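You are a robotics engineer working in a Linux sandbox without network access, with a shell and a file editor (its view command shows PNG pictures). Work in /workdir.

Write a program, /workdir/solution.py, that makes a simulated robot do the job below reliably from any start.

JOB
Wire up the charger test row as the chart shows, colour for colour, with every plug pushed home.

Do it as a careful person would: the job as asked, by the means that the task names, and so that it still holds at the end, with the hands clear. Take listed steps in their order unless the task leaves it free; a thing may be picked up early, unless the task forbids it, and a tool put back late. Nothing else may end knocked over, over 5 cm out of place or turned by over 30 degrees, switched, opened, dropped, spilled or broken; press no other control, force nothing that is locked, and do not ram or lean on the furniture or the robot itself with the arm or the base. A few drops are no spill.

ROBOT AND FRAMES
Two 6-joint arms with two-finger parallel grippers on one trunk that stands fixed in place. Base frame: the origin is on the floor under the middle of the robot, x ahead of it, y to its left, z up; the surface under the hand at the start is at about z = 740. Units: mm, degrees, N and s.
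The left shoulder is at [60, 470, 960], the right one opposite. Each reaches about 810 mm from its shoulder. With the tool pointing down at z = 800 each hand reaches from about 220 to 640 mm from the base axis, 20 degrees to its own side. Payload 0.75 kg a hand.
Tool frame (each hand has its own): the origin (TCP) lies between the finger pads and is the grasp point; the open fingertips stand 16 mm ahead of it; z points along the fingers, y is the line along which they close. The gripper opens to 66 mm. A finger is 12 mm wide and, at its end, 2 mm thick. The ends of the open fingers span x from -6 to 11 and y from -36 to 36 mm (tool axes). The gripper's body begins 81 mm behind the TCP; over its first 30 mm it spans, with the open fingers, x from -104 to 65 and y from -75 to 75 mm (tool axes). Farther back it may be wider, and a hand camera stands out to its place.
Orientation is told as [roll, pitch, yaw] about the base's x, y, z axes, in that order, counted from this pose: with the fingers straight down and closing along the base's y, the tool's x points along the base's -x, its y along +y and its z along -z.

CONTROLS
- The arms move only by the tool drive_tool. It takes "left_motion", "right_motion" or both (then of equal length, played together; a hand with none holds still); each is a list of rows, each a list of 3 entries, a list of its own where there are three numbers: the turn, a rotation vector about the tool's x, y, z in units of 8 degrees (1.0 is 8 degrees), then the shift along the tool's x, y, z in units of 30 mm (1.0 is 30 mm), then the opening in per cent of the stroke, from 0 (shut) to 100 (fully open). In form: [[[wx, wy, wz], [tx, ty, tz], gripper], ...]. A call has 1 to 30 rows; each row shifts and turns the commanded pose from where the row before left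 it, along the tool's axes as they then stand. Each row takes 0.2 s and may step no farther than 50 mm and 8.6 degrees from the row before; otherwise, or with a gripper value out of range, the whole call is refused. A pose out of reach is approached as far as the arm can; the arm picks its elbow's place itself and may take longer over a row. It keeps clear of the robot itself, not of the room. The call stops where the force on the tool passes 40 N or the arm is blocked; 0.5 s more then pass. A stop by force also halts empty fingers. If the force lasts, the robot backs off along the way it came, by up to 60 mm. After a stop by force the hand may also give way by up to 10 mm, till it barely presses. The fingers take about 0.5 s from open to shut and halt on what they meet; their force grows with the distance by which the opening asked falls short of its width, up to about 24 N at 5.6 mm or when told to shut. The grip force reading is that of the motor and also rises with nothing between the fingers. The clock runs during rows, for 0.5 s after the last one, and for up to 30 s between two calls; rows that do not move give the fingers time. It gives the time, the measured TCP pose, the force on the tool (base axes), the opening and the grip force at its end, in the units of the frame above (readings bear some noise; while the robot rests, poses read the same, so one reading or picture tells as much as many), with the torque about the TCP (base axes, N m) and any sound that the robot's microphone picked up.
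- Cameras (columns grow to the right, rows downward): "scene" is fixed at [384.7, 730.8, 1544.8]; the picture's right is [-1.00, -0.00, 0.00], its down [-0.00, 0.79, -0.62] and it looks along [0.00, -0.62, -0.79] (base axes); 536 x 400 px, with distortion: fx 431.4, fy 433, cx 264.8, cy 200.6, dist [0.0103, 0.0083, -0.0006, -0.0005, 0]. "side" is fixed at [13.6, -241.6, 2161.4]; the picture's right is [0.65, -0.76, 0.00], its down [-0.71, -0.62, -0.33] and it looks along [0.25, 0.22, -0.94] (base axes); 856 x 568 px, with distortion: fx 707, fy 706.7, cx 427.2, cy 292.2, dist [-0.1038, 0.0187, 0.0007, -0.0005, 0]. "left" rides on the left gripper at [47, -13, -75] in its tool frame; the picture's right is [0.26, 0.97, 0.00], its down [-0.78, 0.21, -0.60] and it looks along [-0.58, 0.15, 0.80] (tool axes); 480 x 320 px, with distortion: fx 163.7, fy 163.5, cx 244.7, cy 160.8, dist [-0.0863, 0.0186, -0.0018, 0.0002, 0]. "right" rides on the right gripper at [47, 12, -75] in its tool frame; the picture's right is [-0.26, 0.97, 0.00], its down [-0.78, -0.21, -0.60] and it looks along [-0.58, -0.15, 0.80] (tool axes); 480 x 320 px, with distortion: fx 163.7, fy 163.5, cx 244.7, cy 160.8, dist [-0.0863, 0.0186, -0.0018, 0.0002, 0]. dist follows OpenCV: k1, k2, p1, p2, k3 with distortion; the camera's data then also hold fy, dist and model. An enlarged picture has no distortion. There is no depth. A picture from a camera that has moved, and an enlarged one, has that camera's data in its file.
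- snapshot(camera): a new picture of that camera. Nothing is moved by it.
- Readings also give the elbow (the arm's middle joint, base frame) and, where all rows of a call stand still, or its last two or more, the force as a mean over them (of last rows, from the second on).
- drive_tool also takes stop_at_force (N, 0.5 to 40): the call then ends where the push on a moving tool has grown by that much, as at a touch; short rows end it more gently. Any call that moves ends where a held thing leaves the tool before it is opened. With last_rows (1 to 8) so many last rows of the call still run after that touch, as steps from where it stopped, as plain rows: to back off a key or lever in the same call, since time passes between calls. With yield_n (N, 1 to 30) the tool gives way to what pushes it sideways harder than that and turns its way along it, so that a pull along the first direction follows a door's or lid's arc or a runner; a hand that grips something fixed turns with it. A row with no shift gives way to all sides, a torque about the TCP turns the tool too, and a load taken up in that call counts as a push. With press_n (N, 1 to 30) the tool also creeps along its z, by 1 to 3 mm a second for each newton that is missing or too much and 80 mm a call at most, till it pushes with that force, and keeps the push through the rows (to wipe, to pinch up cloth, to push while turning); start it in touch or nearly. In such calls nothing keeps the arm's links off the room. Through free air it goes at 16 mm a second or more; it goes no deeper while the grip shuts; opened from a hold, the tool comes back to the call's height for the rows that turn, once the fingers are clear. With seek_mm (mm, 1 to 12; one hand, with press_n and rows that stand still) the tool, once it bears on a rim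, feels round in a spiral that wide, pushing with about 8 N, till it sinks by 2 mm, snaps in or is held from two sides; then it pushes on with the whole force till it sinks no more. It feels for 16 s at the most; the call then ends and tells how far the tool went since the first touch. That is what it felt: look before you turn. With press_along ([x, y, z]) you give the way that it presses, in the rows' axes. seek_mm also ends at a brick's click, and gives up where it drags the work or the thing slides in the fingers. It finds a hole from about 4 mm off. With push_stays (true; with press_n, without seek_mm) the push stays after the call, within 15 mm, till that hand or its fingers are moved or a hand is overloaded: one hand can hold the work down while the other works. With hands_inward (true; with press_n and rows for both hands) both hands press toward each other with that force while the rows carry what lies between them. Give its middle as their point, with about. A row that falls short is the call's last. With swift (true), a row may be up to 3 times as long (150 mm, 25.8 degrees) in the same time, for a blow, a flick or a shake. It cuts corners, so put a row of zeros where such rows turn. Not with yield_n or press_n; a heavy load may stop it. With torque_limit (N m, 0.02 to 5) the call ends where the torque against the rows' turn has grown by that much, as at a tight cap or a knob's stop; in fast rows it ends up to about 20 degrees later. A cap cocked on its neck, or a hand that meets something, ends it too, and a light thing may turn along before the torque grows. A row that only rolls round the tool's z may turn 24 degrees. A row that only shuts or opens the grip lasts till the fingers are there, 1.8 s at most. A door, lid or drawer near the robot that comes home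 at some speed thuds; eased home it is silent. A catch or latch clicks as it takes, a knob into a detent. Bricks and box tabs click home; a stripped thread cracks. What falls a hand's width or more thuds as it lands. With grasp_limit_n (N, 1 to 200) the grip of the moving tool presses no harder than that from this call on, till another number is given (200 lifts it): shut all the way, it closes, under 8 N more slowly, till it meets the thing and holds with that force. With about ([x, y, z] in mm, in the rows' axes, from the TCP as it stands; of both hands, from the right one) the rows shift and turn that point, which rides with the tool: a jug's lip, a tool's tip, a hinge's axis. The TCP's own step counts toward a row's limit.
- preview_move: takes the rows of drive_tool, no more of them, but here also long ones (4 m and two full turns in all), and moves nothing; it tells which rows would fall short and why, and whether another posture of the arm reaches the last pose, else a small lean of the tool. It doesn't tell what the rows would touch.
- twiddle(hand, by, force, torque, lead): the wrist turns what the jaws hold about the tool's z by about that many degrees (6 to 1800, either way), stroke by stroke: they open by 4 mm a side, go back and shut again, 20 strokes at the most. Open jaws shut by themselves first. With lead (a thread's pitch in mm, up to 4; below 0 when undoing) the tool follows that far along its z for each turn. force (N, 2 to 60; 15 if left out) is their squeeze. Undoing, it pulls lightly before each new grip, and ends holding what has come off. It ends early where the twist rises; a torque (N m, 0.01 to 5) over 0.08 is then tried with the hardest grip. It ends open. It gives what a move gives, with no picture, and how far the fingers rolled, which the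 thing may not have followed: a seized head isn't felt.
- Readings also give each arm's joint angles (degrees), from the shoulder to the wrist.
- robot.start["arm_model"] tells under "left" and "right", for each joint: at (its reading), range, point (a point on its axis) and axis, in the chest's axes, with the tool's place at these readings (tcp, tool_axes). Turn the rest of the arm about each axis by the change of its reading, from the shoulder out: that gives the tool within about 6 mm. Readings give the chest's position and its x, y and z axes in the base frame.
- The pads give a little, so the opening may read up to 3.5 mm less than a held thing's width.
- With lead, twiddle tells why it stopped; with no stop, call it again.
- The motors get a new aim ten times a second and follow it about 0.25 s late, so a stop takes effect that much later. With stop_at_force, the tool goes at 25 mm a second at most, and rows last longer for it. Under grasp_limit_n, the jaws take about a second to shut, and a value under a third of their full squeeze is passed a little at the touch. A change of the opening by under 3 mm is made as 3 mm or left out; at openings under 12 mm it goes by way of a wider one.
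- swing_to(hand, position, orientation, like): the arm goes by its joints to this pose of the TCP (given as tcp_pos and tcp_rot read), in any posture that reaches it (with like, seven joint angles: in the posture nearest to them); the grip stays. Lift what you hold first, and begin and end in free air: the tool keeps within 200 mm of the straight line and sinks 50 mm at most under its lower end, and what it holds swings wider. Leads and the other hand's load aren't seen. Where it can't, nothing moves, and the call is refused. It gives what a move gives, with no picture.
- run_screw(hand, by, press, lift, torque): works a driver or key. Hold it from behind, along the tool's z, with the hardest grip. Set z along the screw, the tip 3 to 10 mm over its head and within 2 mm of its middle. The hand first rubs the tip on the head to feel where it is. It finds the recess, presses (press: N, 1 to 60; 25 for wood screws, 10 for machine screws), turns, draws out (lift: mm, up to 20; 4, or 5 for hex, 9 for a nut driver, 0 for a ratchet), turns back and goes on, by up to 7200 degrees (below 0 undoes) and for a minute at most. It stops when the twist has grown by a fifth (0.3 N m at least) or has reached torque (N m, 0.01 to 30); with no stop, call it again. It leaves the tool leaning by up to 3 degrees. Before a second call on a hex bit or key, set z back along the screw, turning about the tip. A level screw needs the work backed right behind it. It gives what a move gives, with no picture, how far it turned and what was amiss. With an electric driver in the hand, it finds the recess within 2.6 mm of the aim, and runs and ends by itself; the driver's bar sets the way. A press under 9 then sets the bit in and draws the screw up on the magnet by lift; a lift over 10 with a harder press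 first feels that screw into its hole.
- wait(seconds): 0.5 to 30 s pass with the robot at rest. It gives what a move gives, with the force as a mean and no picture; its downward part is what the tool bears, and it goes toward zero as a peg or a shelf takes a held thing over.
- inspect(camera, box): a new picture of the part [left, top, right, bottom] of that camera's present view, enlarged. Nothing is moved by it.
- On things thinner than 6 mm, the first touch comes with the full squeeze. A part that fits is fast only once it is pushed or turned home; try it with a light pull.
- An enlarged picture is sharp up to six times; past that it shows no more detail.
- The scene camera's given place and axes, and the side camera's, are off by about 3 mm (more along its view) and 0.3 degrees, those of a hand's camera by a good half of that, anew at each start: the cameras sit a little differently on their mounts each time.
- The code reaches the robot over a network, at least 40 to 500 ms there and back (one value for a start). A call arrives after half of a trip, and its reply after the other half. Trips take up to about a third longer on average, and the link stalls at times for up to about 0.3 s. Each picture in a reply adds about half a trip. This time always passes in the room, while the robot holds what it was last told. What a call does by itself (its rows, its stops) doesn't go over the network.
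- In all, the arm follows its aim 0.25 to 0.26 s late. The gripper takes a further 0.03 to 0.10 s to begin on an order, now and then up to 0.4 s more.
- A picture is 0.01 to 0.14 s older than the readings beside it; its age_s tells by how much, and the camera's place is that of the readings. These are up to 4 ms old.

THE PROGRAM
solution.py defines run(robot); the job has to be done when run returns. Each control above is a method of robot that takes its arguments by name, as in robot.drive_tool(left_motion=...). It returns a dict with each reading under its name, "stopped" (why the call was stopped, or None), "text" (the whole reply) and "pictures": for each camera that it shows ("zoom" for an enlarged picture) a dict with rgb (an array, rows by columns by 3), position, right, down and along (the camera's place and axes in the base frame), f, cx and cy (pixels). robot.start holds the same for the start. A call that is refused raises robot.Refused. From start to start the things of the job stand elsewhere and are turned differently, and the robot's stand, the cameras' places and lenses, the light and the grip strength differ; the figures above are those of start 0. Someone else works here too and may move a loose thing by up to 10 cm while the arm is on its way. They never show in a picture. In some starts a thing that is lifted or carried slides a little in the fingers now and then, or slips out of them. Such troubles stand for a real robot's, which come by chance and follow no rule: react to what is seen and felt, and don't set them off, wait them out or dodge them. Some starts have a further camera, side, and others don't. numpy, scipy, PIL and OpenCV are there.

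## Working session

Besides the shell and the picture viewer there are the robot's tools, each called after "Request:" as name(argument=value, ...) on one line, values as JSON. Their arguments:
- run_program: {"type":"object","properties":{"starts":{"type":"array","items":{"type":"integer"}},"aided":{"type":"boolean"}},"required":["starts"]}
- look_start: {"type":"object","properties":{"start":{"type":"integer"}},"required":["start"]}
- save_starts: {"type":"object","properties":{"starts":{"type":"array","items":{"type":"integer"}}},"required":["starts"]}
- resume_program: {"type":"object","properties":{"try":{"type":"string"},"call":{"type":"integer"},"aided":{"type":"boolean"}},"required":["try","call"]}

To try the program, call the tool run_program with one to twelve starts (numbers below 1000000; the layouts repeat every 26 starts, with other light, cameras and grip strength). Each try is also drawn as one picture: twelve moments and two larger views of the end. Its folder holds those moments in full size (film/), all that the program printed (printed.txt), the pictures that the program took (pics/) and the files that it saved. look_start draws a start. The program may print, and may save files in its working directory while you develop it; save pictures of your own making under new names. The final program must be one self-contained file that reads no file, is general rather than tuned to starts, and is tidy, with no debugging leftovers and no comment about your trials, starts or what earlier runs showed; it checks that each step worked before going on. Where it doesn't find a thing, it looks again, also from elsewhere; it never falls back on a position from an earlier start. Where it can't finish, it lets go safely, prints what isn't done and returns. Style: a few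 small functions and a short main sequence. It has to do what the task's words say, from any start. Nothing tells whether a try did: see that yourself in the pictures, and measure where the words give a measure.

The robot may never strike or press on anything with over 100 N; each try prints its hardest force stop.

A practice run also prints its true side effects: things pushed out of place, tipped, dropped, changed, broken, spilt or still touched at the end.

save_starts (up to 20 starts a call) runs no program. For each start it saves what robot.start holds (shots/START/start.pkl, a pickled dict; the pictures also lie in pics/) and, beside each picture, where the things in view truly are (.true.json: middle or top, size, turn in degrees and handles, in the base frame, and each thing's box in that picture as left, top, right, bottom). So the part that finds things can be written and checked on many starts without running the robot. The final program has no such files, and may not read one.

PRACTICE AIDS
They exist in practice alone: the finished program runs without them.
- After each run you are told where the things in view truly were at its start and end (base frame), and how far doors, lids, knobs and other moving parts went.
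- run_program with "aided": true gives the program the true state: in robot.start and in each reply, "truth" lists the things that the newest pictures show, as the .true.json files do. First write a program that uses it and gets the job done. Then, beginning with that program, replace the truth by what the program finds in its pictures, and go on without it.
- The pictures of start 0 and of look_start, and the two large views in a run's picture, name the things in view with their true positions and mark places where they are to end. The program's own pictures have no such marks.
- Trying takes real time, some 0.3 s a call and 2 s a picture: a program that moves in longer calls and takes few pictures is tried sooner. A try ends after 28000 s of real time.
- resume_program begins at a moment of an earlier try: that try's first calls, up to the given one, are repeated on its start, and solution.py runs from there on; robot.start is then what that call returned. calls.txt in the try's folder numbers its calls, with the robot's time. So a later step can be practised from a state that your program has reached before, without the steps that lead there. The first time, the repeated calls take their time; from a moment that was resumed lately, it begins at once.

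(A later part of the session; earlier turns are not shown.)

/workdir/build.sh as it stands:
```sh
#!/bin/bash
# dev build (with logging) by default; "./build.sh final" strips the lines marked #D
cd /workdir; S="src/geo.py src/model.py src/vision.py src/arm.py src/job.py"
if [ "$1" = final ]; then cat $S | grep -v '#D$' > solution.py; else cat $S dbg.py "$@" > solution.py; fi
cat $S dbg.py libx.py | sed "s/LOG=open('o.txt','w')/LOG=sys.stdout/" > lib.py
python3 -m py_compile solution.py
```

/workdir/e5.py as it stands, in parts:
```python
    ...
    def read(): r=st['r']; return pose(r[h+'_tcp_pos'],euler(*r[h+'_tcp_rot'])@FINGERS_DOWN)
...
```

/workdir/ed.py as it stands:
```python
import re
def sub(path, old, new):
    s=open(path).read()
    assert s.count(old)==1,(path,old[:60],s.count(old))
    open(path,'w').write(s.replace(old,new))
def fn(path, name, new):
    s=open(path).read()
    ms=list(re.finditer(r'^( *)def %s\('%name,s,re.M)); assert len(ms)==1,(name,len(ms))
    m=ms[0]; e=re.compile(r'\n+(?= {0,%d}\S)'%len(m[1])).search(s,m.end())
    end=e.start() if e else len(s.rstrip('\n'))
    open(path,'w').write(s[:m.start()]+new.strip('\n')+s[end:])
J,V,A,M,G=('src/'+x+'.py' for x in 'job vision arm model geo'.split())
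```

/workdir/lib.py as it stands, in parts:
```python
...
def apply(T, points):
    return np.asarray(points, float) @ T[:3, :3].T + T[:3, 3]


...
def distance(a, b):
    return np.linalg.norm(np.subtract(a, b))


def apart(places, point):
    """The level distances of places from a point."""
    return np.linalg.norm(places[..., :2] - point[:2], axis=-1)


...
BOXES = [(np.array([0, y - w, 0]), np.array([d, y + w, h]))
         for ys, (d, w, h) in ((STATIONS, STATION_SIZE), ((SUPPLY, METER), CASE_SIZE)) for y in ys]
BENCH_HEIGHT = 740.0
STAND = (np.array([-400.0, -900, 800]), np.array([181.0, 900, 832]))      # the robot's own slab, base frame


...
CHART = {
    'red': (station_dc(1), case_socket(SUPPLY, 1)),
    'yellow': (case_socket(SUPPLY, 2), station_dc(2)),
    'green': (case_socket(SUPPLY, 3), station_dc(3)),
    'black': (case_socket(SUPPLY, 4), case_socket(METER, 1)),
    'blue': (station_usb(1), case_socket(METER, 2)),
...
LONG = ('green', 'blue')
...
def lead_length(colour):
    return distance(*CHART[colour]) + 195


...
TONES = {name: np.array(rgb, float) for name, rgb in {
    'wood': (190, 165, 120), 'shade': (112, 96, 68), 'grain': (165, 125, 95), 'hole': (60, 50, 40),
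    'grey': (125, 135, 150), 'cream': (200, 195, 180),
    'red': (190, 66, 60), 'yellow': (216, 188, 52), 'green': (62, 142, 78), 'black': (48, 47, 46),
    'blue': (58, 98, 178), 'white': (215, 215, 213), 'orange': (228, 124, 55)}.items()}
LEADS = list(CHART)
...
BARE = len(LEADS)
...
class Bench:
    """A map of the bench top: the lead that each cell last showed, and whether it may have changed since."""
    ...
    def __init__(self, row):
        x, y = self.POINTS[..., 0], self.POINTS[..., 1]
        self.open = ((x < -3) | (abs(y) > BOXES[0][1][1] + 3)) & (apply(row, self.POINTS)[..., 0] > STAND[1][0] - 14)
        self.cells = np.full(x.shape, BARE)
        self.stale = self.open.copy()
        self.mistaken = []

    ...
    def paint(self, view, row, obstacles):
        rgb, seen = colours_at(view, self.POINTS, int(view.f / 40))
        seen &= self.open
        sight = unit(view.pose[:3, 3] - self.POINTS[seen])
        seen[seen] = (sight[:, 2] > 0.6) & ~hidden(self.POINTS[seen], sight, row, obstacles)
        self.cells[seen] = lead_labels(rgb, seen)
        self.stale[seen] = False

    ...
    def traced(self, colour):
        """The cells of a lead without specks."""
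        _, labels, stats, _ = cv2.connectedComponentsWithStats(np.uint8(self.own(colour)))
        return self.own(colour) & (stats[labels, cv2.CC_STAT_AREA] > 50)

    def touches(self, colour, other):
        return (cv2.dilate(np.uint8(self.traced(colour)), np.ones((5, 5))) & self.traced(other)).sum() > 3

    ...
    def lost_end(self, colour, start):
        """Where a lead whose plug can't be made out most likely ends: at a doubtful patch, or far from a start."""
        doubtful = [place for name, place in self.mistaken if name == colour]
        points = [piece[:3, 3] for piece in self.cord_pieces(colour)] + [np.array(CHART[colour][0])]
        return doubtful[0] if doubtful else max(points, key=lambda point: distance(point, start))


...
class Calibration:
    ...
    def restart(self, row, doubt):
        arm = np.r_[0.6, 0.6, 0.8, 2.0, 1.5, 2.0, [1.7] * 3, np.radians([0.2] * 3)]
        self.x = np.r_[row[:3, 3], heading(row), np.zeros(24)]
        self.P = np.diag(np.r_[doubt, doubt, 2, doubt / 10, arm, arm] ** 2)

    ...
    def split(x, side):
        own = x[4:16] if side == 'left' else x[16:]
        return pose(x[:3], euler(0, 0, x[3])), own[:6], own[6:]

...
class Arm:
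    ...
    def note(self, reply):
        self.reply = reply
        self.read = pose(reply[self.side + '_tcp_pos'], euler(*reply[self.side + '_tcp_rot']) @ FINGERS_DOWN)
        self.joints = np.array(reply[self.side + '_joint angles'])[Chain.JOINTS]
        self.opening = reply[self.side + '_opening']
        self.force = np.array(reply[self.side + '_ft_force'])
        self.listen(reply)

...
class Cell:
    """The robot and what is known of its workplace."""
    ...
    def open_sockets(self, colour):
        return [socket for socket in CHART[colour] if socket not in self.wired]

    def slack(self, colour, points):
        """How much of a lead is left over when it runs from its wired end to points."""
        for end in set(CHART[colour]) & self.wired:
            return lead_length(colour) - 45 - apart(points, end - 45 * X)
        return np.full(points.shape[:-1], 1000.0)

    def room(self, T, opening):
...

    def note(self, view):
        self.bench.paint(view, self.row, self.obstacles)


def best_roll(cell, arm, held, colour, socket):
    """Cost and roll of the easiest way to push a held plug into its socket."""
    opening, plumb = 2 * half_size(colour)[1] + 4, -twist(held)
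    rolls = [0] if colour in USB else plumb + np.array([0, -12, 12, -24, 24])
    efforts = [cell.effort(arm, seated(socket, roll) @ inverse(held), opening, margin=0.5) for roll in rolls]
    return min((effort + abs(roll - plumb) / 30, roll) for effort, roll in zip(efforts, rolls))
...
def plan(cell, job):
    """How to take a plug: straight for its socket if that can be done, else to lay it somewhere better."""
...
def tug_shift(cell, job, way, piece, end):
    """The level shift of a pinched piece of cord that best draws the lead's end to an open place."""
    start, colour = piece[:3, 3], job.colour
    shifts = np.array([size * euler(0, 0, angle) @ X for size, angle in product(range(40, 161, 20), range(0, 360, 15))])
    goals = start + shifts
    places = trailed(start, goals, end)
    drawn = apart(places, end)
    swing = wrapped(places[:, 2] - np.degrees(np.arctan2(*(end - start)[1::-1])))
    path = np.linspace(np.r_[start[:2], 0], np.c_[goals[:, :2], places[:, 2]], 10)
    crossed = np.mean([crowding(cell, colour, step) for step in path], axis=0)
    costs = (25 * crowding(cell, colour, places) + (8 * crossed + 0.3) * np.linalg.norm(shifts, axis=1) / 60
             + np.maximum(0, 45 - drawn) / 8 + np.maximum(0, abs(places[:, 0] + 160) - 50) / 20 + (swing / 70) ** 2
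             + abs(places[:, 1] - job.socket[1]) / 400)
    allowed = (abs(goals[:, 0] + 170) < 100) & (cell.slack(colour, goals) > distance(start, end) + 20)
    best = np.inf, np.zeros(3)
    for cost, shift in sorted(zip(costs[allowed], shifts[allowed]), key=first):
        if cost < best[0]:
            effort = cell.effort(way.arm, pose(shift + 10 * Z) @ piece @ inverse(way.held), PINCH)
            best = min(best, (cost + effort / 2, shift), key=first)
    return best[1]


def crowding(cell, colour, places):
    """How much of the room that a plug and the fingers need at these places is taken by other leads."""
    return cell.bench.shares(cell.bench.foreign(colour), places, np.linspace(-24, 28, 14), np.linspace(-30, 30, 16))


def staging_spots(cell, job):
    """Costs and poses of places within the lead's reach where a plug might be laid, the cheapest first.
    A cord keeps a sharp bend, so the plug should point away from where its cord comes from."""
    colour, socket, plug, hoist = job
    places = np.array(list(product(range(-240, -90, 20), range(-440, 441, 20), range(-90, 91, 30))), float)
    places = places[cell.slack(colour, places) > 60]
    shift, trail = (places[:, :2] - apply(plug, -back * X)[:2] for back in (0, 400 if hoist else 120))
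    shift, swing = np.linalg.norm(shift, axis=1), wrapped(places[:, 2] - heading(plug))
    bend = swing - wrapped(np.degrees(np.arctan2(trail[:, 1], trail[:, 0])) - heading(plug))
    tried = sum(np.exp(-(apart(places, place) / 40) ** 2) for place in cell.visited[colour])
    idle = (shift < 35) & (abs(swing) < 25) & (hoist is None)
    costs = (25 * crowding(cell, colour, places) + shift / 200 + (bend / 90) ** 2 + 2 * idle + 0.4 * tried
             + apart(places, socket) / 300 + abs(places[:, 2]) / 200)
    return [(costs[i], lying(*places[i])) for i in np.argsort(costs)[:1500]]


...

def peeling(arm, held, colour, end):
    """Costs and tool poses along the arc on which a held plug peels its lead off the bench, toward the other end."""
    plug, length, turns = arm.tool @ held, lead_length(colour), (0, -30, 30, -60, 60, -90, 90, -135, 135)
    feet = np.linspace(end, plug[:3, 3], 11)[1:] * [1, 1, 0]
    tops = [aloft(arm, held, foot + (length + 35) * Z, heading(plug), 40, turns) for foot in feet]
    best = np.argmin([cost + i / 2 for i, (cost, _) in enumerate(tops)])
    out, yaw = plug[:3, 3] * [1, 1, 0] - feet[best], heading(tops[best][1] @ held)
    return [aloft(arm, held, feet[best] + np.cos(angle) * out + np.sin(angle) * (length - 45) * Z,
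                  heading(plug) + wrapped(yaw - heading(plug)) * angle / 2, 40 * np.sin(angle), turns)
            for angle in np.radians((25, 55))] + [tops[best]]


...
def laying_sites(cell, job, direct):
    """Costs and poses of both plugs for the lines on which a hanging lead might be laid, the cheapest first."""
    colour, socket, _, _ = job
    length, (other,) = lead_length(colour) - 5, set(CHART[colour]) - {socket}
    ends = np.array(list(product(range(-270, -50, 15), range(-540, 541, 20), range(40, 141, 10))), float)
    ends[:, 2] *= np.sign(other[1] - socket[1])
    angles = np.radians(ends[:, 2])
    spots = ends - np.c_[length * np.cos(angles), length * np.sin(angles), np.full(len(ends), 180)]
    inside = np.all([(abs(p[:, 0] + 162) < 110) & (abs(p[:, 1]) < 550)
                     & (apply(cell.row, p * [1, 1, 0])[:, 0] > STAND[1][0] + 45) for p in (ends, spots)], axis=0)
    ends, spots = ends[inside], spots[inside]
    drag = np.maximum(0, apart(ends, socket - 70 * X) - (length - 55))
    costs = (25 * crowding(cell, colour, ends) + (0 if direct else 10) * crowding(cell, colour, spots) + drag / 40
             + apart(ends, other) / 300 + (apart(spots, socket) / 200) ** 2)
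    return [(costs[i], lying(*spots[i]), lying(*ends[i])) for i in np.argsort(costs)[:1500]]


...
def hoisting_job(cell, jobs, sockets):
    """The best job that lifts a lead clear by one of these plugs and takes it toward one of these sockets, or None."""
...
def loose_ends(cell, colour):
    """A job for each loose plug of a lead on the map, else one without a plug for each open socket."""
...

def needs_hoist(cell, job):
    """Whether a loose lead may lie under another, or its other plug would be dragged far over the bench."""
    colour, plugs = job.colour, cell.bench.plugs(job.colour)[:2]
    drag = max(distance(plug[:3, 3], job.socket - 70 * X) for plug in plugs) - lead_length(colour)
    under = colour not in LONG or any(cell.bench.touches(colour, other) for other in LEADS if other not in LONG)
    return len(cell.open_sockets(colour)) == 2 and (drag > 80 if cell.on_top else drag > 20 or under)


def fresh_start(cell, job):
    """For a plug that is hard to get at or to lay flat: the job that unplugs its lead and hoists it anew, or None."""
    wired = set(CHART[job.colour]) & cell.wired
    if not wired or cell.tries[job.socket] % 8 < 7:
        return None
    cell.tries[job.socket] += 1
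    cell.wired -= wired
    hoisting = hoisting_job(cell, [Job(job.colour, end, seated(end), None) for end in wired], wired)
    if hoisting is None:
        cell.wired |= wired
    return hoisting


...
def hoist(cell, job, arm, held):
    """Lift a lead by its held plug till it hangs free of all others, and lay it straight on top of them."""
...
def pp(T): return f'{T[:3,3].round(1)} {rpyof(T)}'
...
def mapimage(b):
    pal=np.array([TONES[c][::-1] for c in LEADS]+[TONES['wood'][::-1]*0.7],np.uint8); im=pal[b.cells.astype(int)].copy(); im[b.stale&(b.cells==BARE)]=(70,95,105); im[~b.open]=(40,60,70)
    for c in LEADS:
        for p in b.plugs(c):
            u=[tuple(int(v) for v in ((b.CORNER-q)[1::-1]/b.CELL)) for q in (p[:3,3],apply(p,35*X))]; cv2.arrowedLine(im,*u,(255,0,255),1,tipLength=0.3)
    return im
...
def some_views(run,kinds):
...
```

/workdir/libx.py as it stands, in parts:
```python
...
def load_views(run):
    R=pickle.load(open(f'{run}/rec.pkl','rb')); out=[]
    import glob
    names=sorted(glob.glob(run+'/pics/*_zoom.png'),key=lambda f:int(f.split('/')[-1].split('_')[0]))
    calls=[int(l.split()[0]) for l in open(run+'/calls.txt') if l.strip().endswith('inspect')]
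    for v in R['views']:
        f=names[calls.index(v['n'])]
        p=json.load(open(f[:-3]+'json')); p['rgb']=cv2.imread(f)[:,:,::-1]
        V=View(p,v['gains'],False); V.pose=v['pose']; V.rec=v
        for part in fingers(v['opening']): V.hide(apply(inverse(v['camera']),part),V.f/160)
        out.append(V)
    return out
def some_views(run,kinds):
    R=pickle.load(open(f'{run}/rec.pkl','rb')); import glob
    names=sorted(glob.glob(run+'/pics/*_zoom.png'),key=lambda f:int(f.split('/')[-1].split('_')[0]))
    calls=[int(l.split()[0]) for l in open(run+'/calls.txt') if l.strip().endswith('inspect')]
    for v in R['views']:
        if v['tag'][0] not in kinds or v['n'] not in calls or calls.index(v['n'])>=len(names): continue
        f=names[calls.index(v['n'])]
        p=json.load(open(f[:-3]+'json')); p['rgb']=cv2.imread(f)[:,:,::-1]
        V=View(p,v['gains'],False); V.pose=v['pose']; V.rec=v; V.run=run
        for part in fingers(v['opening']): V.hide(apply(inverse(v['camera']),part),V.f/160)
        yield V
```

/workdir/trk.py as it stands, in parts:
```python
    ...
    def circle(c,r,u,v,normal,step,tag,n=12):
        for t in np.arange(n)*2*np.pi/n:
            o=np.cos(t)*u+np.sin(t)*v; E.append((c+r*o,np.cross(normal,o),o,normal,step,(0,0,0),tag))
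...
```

```bash
cd /workdir && cat > h4.py <<'E'
"""the map before the first job of each long lead"""
from lib import *
import re
ims=[]
for run in sys.argv[1:]:
    run='runs/'+run; lines=[l for l in open(run+'/o.txt') if l.startswith('JOB')]
    Vs=list(some_views(run,('survey',))); bench=Bench(Vs[0].rec['row'])
    for c in LONG:
        l=next(l for l in lines if l.split()[1]==c); n=int(l.split()[-1])
        for V in [V for V in Vs if V.rec['n']<=n][-12:]: bench.paint(V,V.rec['row'],BOXES)
        t=[o for o in LEADS if o not in LONG and bench.touches(c,o)]
        im=mapimage(bench)[68:300,20:790].copy(); cv2.putText(im,f'{run[5:]} {c} {"HOIST" in l} {t}',(3,225),0,0.55,(255,255,255),1); ims.append(cv2.copyMakeBorder(im,1,1,1,1,0))
cv2.imwrite('m.png',np.vstack([np.hstack(ims[i:i+2]) for i in range(0,len(ims),2)]))
E
python3 h4.py 033_start52 034_start78 034_start21 031_start19 034_start58 034_start22
```

```text
bash: 13205 Killed                     python3 h4.py 033_start52 034_start78 034_start21 031_start19 034_start58 034_start22
```

View /workdir/m.png

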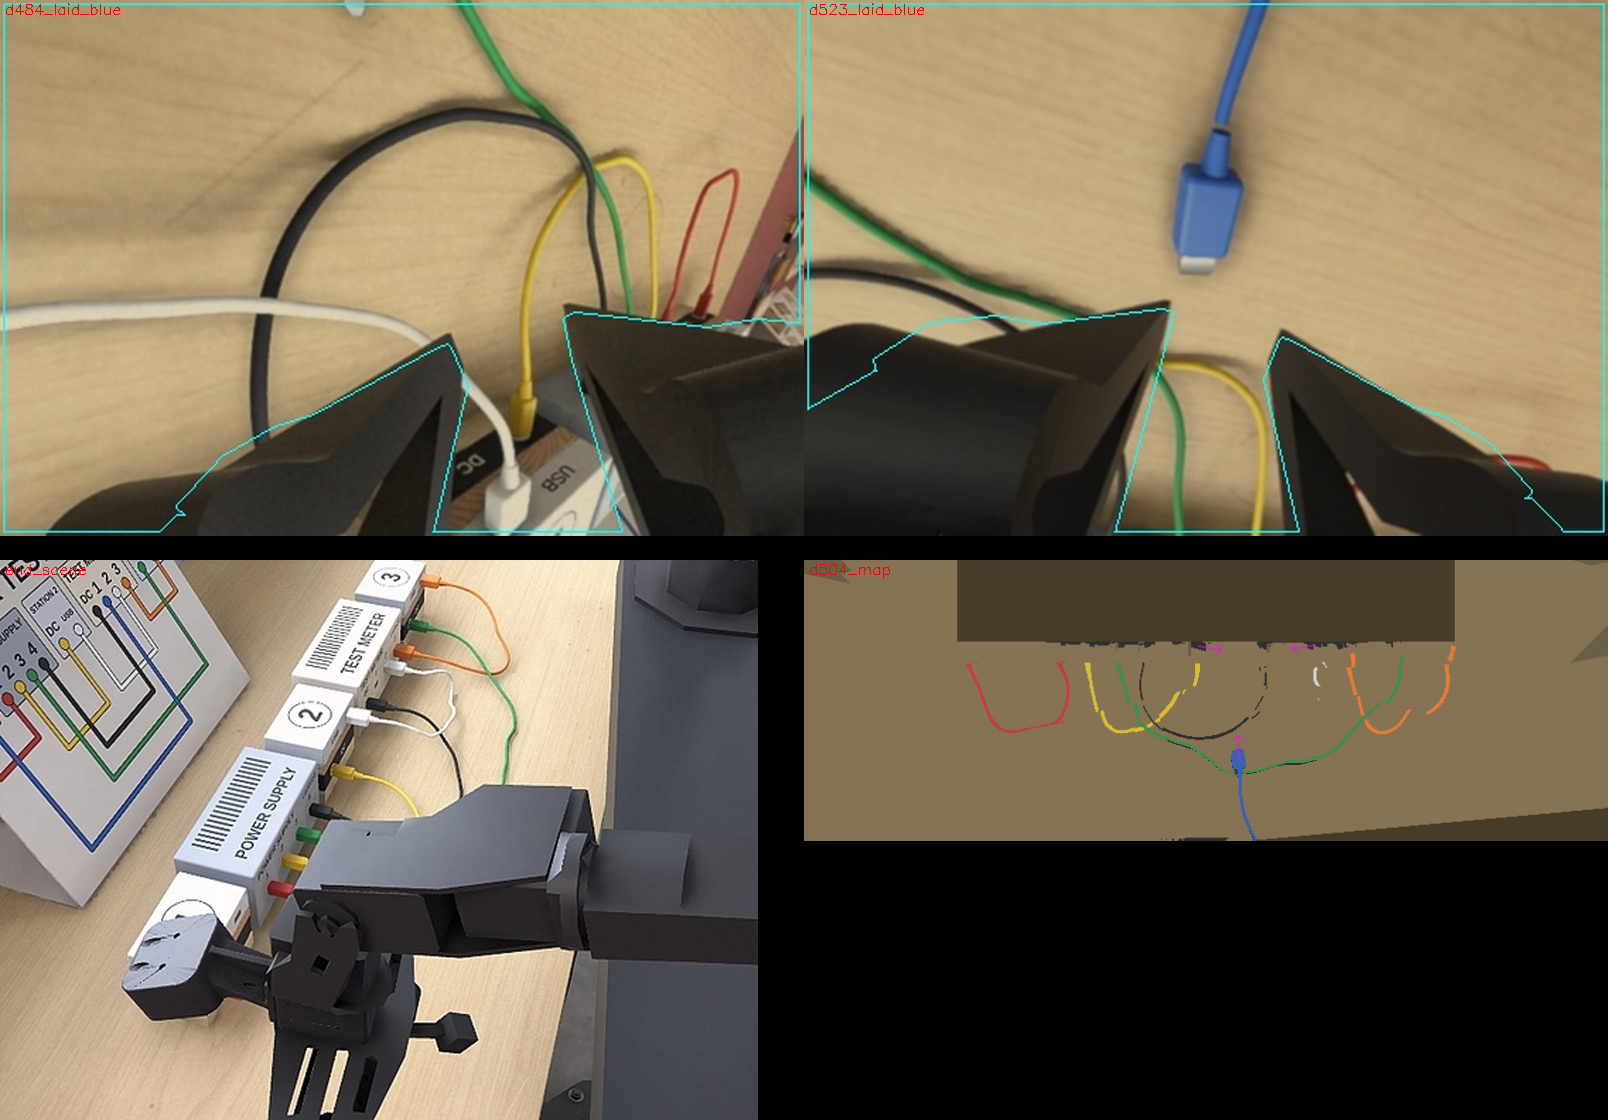

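```bash
cd /workdir && python3 - <<'E'
s=open('libx.py').read()
s=s.replace("def some_views(run,kinds):","def some_views(run,kinds,upto=None,last=None):").replace("""    for v in R['views']:
        if v['tag'][0] not in kinds or""","""    vs=[v for v in R['views'] if v['tag'][0] in kinds and (upto is None or v['n']<=upto)]
    for v in vs[-(last or len(vs)):]:
        if v['tag'][0] not in kinds or""")
open('libx.py','w').write(s)
s=open('h4.py').read()
s=s.replace("    Vs=list(some_views(run,('survey',))); bench=Bench(Vs[0].rec['row'])\n","").replace("        for V in [V for V in Vs if V.rec['n']<=n][-12:]: bench.paint(V,V.rec['row'],BOXES)","""        bench=None
        for V in some_views(run,('survey',),n,12): bench=bench or Bench(V.rec['row']); bench.paint(V,V.rec['row'],BOXES)""")
open('h4.py','w').write(s)
E
./build.sh; python3 h4.py 033_start52 034_start78 034_start21 031_start19 034_start58 034_start22; df -h /workdir | tail -1
```

```text
/dev/vda        252G  9.1G   73G  12% /
```

View /workdir/m.png

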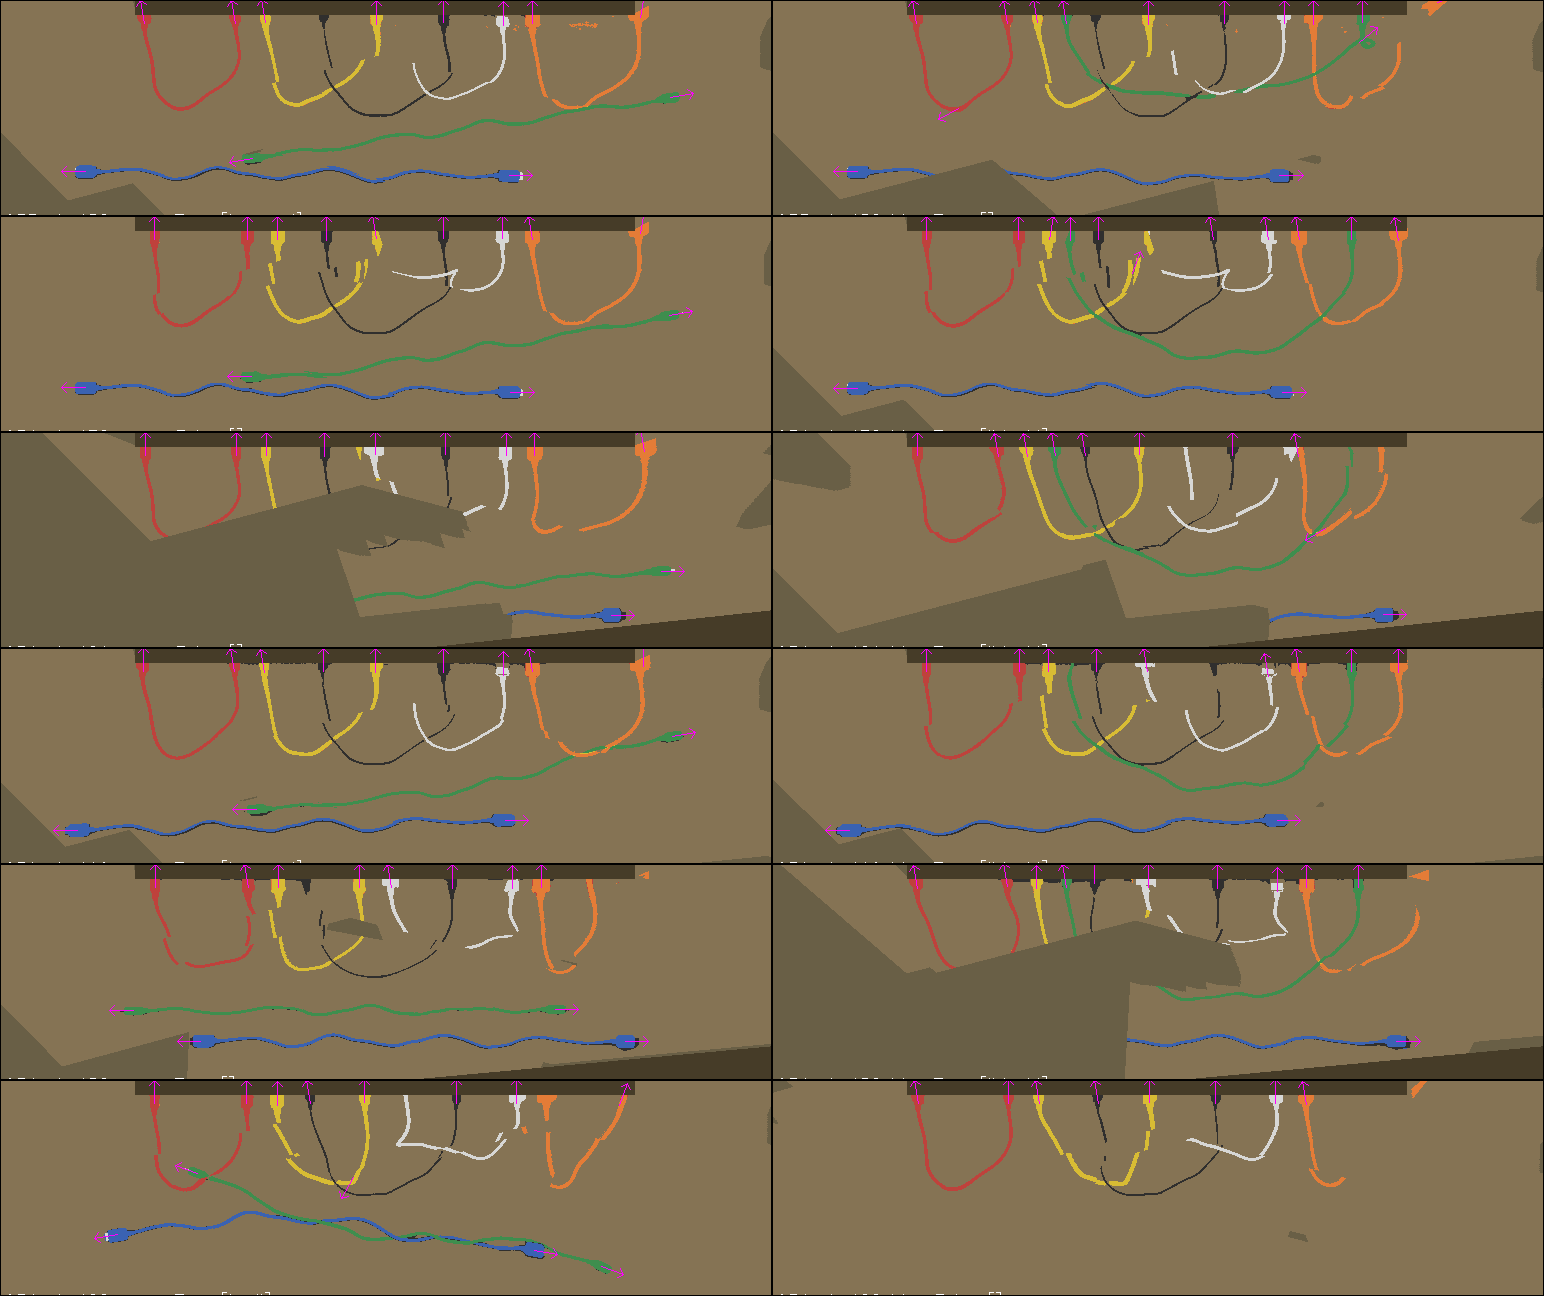

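```bash
cd /workdir && cp -r src old/src_034 && cat > p35.py <<'E'
from ed import *
sub(M,"BENCH_HEIGHT = 740.0\n","BENCH_HEIGHT = 740.0\nEDGE = -305.0                           # the x of the bench's front edge\n")
sub(V,"""        self.open = ((x < -3) | (abs(y) > BOXES[0][1][1] + 3)) & (apply(row, self.POINTS)[..., 0] > STAND[1][0] - 14)
""","""        inland = np.minimum(x - EDGE - 8, apply(row, self.POINTS)[..., 0] - STAND[1][0] + 14)
        self.open, self.brink = ((x < -3) | (abs(y) > BOXES[0][1][1] + 3)) & (inland > 0), inland < 6
""")
sub(V,"    def touches(self, colour, other):","""    def overhangs(self, colour):
        return (self.traced(colour) & self.brink).any()

    def touches(self, colour, other):""")
sub(J,'''        """How much of a lead is left over when it runs from its wired end to points."""
        for end in set(CHART[colour]) & self.wired:
            return lead_length(colour) - 45 - apart(points, end - 45 * X)
        return np.full(points.shape[:-1], 1000.0)
''','''        """How much of a lead is left over when it runs from its wired ends to points."""
        used = [45 + apart(points, end - 45 * X) for end in set(CHART[colour]) & self.wired]
        return lead_length(colour) - sum(used) if used else np.full(points.shape[:-1], 1000.0)
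''')
sub(J,'''    def note(self, view):
        self.bench.paint(view, self.row, self.obstacles)
''','''    def note(self, view):
        """Put a view on the map. What looks like a finished lead beyond its reach is a shadow."""
        self.bench.paint(view, self.row, self.obstacles)
        for colour in LEADS:
            if not self.open_sockets(colour):
                own = self.bench.own(colour)
                own[own] = self.slack(colour, Bench.POINTS[own]) < -50
                self.bench.cells[own] = BARE
''')
sub(J,"allowed = (abs(goals[:, 0] + 170) < 100) &","allowed = (abs(goals[:, 0] + 155) < 85) &")
sub(J,'''    costs = (25 * crowding(cell, colour, places) + shift / 200 + (bend / 90) ** 2 + 2 * idle + 0.4 * tried
             + apart(places, socket) / 300 + abs(places[:, 2]) / 200)
''','''    tail = places[:, 0] - 60 - 80 * np.cos(np.radians(places[:, 2]))
    perilous = np.maximum(0, EDGE + 20 - tail) * (len(cell.open_sockets(colour)) == 2)
    costs = (25 * crowding(cell, colour, places) + shift / 200 + (bend / 90) ** 2 + 2 * idle + 0.4 * tried
             + apart(places, socket) / 300 + abs(places[:, 2]) / 200 + perilous / 12)
''')
sub(J,"A cord keeps a sharp bend, so the plug should point away from where its cord comes from.","A cord keeps a sharp bend, so the plug should point away from where its cord comes from.\n    A lead that no socket holds must not bow out over the bench's edge.")
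sub(J,'''def peeling(arm, held, colour, end):
    """Costs and tool poses along the arc on which a held plug peels its lead off the bench, toward the other end."""
    plug, length, turns = arm.tool @ held, lead_length(colour), (0, -30, 30, -60, 60, -90, 90, -135, 135)
    feet = np.linspace(end, plug[:3, 3], 11)[1:] * [1, 1, 0]
''','''def peeling(arm, held, colour, end):
    """Costs and tool poses along the arc on which a held plug peels its lead off the bench, toward the other end.
    It keeps so far from the edge that a lead which slips falls on the bench."""
    plug, length, turns = arm.tool @ held, lead_length(colour), (0, -30, 30, -60, 60, -90, 90, -135, 135)
    feet = np.maximum(np.linspace(end, plug[:3, 3], 11)[1:] * [1, 1, 0], [EDGE + 110, -np.inf, 0])
''')
sub(J,"out, yaw = plug[:3, 3] * [1, 1, 0] - feet[best], heading","out, yaw = feet[-1] - feet[best], heading")
sub(J,"product(range(-270, -50, 15), range(-540","product(range(-225, -50, 15), range(-540")
sub(J,"inside = np.all([(abs(p[:, 0] + 162) < 110) &","inside = np.all([(abs(p[:, 0] + 142) < 90) &")
sub(J,"""    costs = (25 * crowding(cell, colour, ends) + (0 if direct else 10) * crowding(cell, colour, spots) + drag / 40
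             + apart(ends, other) / 300 + (apart(spots, socket) / 200) ** 2)
""","""    perilous = sum(np.maximum(0, EDGE + 115 - p[:, 0]) for p in (ends, spots))
    costs = (25 * crowding(cell, colour, ends) + (0 if direct else 10) * crowding(cell, colour, spots) + drag / 40
             + apart(ends, other) / 300 + (apart(spots, socket) / 200) ** 2 + perilous / 50)
""")
fn(J,'needs_hoist','''def needs_hoist(cell, job):
    """Whether a loose lead may lie under another, or its other plug is over the edge or would be dragged far."""
    colour, plugs = job.colour, cell.bench.plugs(job.colour)[:2]
    drag = max(distance(plug[:3, 3], job.socket - 70 * X) for plug in plugs) - lead_length(colour)
    under = colour not in LONG or any(cell.bench.touches(colour, other) for other in LEADS if other not in LONG)
    dangles = len(plugs) < 2 and cell.bench.overhangs(colour)
    return len(cell.open_sockets(colour)) == 2 and (drag > 80 or dangles or under and not cell.on_top)
''')
sub(J,"""        cell.tries[job.socket] += 1
        end = cell.bench.lost_end(""","""        cell.tries[job.socket] += 1 if cell.bench.traced(job.colour).any() else 6
        end = cell.bench.lost_end(""")
E
python3 p35.py && ./build.sh && cat > t12.py <<'E'
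"""offline hoist planning on the first survey of runs"""
from lib import *
class R: pass
ims=[]
for run in sys.argv[1:]:
    s=int(run.split('start')[1]); r=R(); r.start=pickle.load(open(f'shots/{s%26}/start.pkl','rb')); run='runs/'+run
    n=int(next(l for l in open(run+'/o.txt') if l.startswith('JOB')).split()[-1]); cell=Cell(r)
    for V in some_views(run,('survey',),n):
        if cell.bench is None: cell.calibration.restart(V.rec["row"],9); cell.bench=Bench(cell.row)
        cell.note(V)
    im=mapimage(cell.bench); b=cell.bench; px=lambda q:tuple(int(v) for v in ((b.CORNER[:2]-q[:2])[::-1]/b.CELL))
    for c in LEADS:
        t=time.time(); j=hoisting_job(cell,loose_ends(cell,c),CHART[c])
        if j is None: print(c,'NONE'); continue
        print(c,j.socket[1],j.plug[:2,3],j.hoist.arm.side,plan(cell,j).kind,pp(j.hoist.spot),round(time.time()-t,1),b.overhangs(c))
        col=tuple(map(float,TONES[c][::-1])); cv2.arrowedLine(im,px(apply(j.hoist.spot,-(lead_length(c)-5)*X)),px(j.hoist.spot[:3,3]),col,1,tipLength=.03); cv2.circle(im,px(j.plug[:3,3]),14,col,1)
    ims.append(im[60:])
cv2.imwrite('m.png',np.vstack([np.hstack(ims[i:i+2]) for i in range(0,len(ims),2)]))
E
python3 t12.py 034_start22 034_start58 034_start11 034_start24 | grep -v 'hoist?'
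```

```text
red 219.5 [-72.75 365.25] left insert [-60.  163.4   6. ] [  0.   0. -90.] 0.5 False
yellow 179.5 [-149.25  -76.25] left stage [-53.7 276.7   6. ] [ 0.  0. 60.] 5.3 False
green -292.0 [-114.75  336.75] left stage [-210.  -301.5    6. ] [  0.   0. -90.] 2.9 False
black -99.5 [-87.75 142.75] left insert [ -90. -229.    6.] [  0.   0. -90.] 0.4 False
blue -139.5 [-215.75  411.25] left stage [ -56.8 -193.4    6. ] [  0.   0. -80.] 2.3 False
white -179.5 [-156.75  349.75] left stage [-195.  -286.3    6. ] [  0.   0. -90.] 1.0 False
orange -219.5 [ -93.75 -395.25] right insert [ -60. -159.    6.] [ 0.  0. 90.] 0.4 False
red 219.5 [-111.75  180.75] left insert [-60.  163.4   6. ] [  0.   0. -90.] 0.8 False
yellow 179.5 [-113.25 -266.75] right stage [-75.  282.6   6. ] [ 0.  0. 90.] 0.9 False
green 139.5 [-198.75 -255.75] right stage [-75.  281.5   6. ] [ 0.  0. 90.] 2.3 False
black -99.5 [-56.25 240.75] left stage [-150. -109.    6.] [  0.   0. -90.] 2.6 False
blue -139.5 [-246.75  277.25] left stage [-135.  -122.8    6. ] [  0.   0. -90.] 1.5 False
white -27.0 [-94.75  58.75] right stage [-75.   46.3   6. ] [ 0.  0. 90.] 4.3 False
orange -346.0 [-119.75 -258.25] right stage [ -79.3 -416.1    6. ] [  0.   0. -80.] 0.3 False
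red 219.5 [ -8.25 463.25] left stage [-90.  163.4   6. ] [  0.   0. -90.] 0.7 False
yellow 179.5 [-108.75 -390.75] right stage [-194.5  197.3    6. ] [  0.   0. 100.] 3.3 False
green 139.5 [-192.75 -350.25] right stage [-167.9  172.1    6. ] [  0.   0. 100.] 1.8 False
black -99.5 [-126.75  146.25] left insert [-105. -169.    6.] [  0.   0. -90.] 0.6 True
blue -139.5 [-246.75  319.75] left stage [-105.  -202.8    6. ] [  0.   0. -90.] 0.6 False
white -179.5 [-63.75  27.25] left stage [-134.9 -281.     6. ] [  0.   0. -80.] 2.8 False
orange -219.5 [ -65.25 -387.75] right insert [ -60. -159.    6.] [ 0.  0. 90.] 0.5 False
red 219.5 [-57.75 394.25] left insert [-60.  163.4   6. ] [  0.   0. -90.] 0.4 False
yellow 179.5 [-180.75  -36.25] right stage [-120.   242.6    6. ] [ 0.  0. 90.] 2.6 False
green 139.5 [-198.75 -408.75] right stage [-105.   201.5    6. ] [ 0.  0. 90.] 2.9 False
black 99.5 [-102.75 -209.75] right stage [-135.  209.    6.] [ 0.  0. 90.] 2.3 False
blue -139.5 [-200.25  442.25] left stage [-165.  -142.8    6. ] [  0.   0. -90.] 2.4 False
white -27.0 [-152.25  153.25] right stage [-178.4   25.4    6. ] [  0.   0. 110.] 4.1 False
orange -219.5 [-108.75 -374.25] right insert [ -60. -159.    6.] [ 0.  0. 90.] 0.3 False
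```

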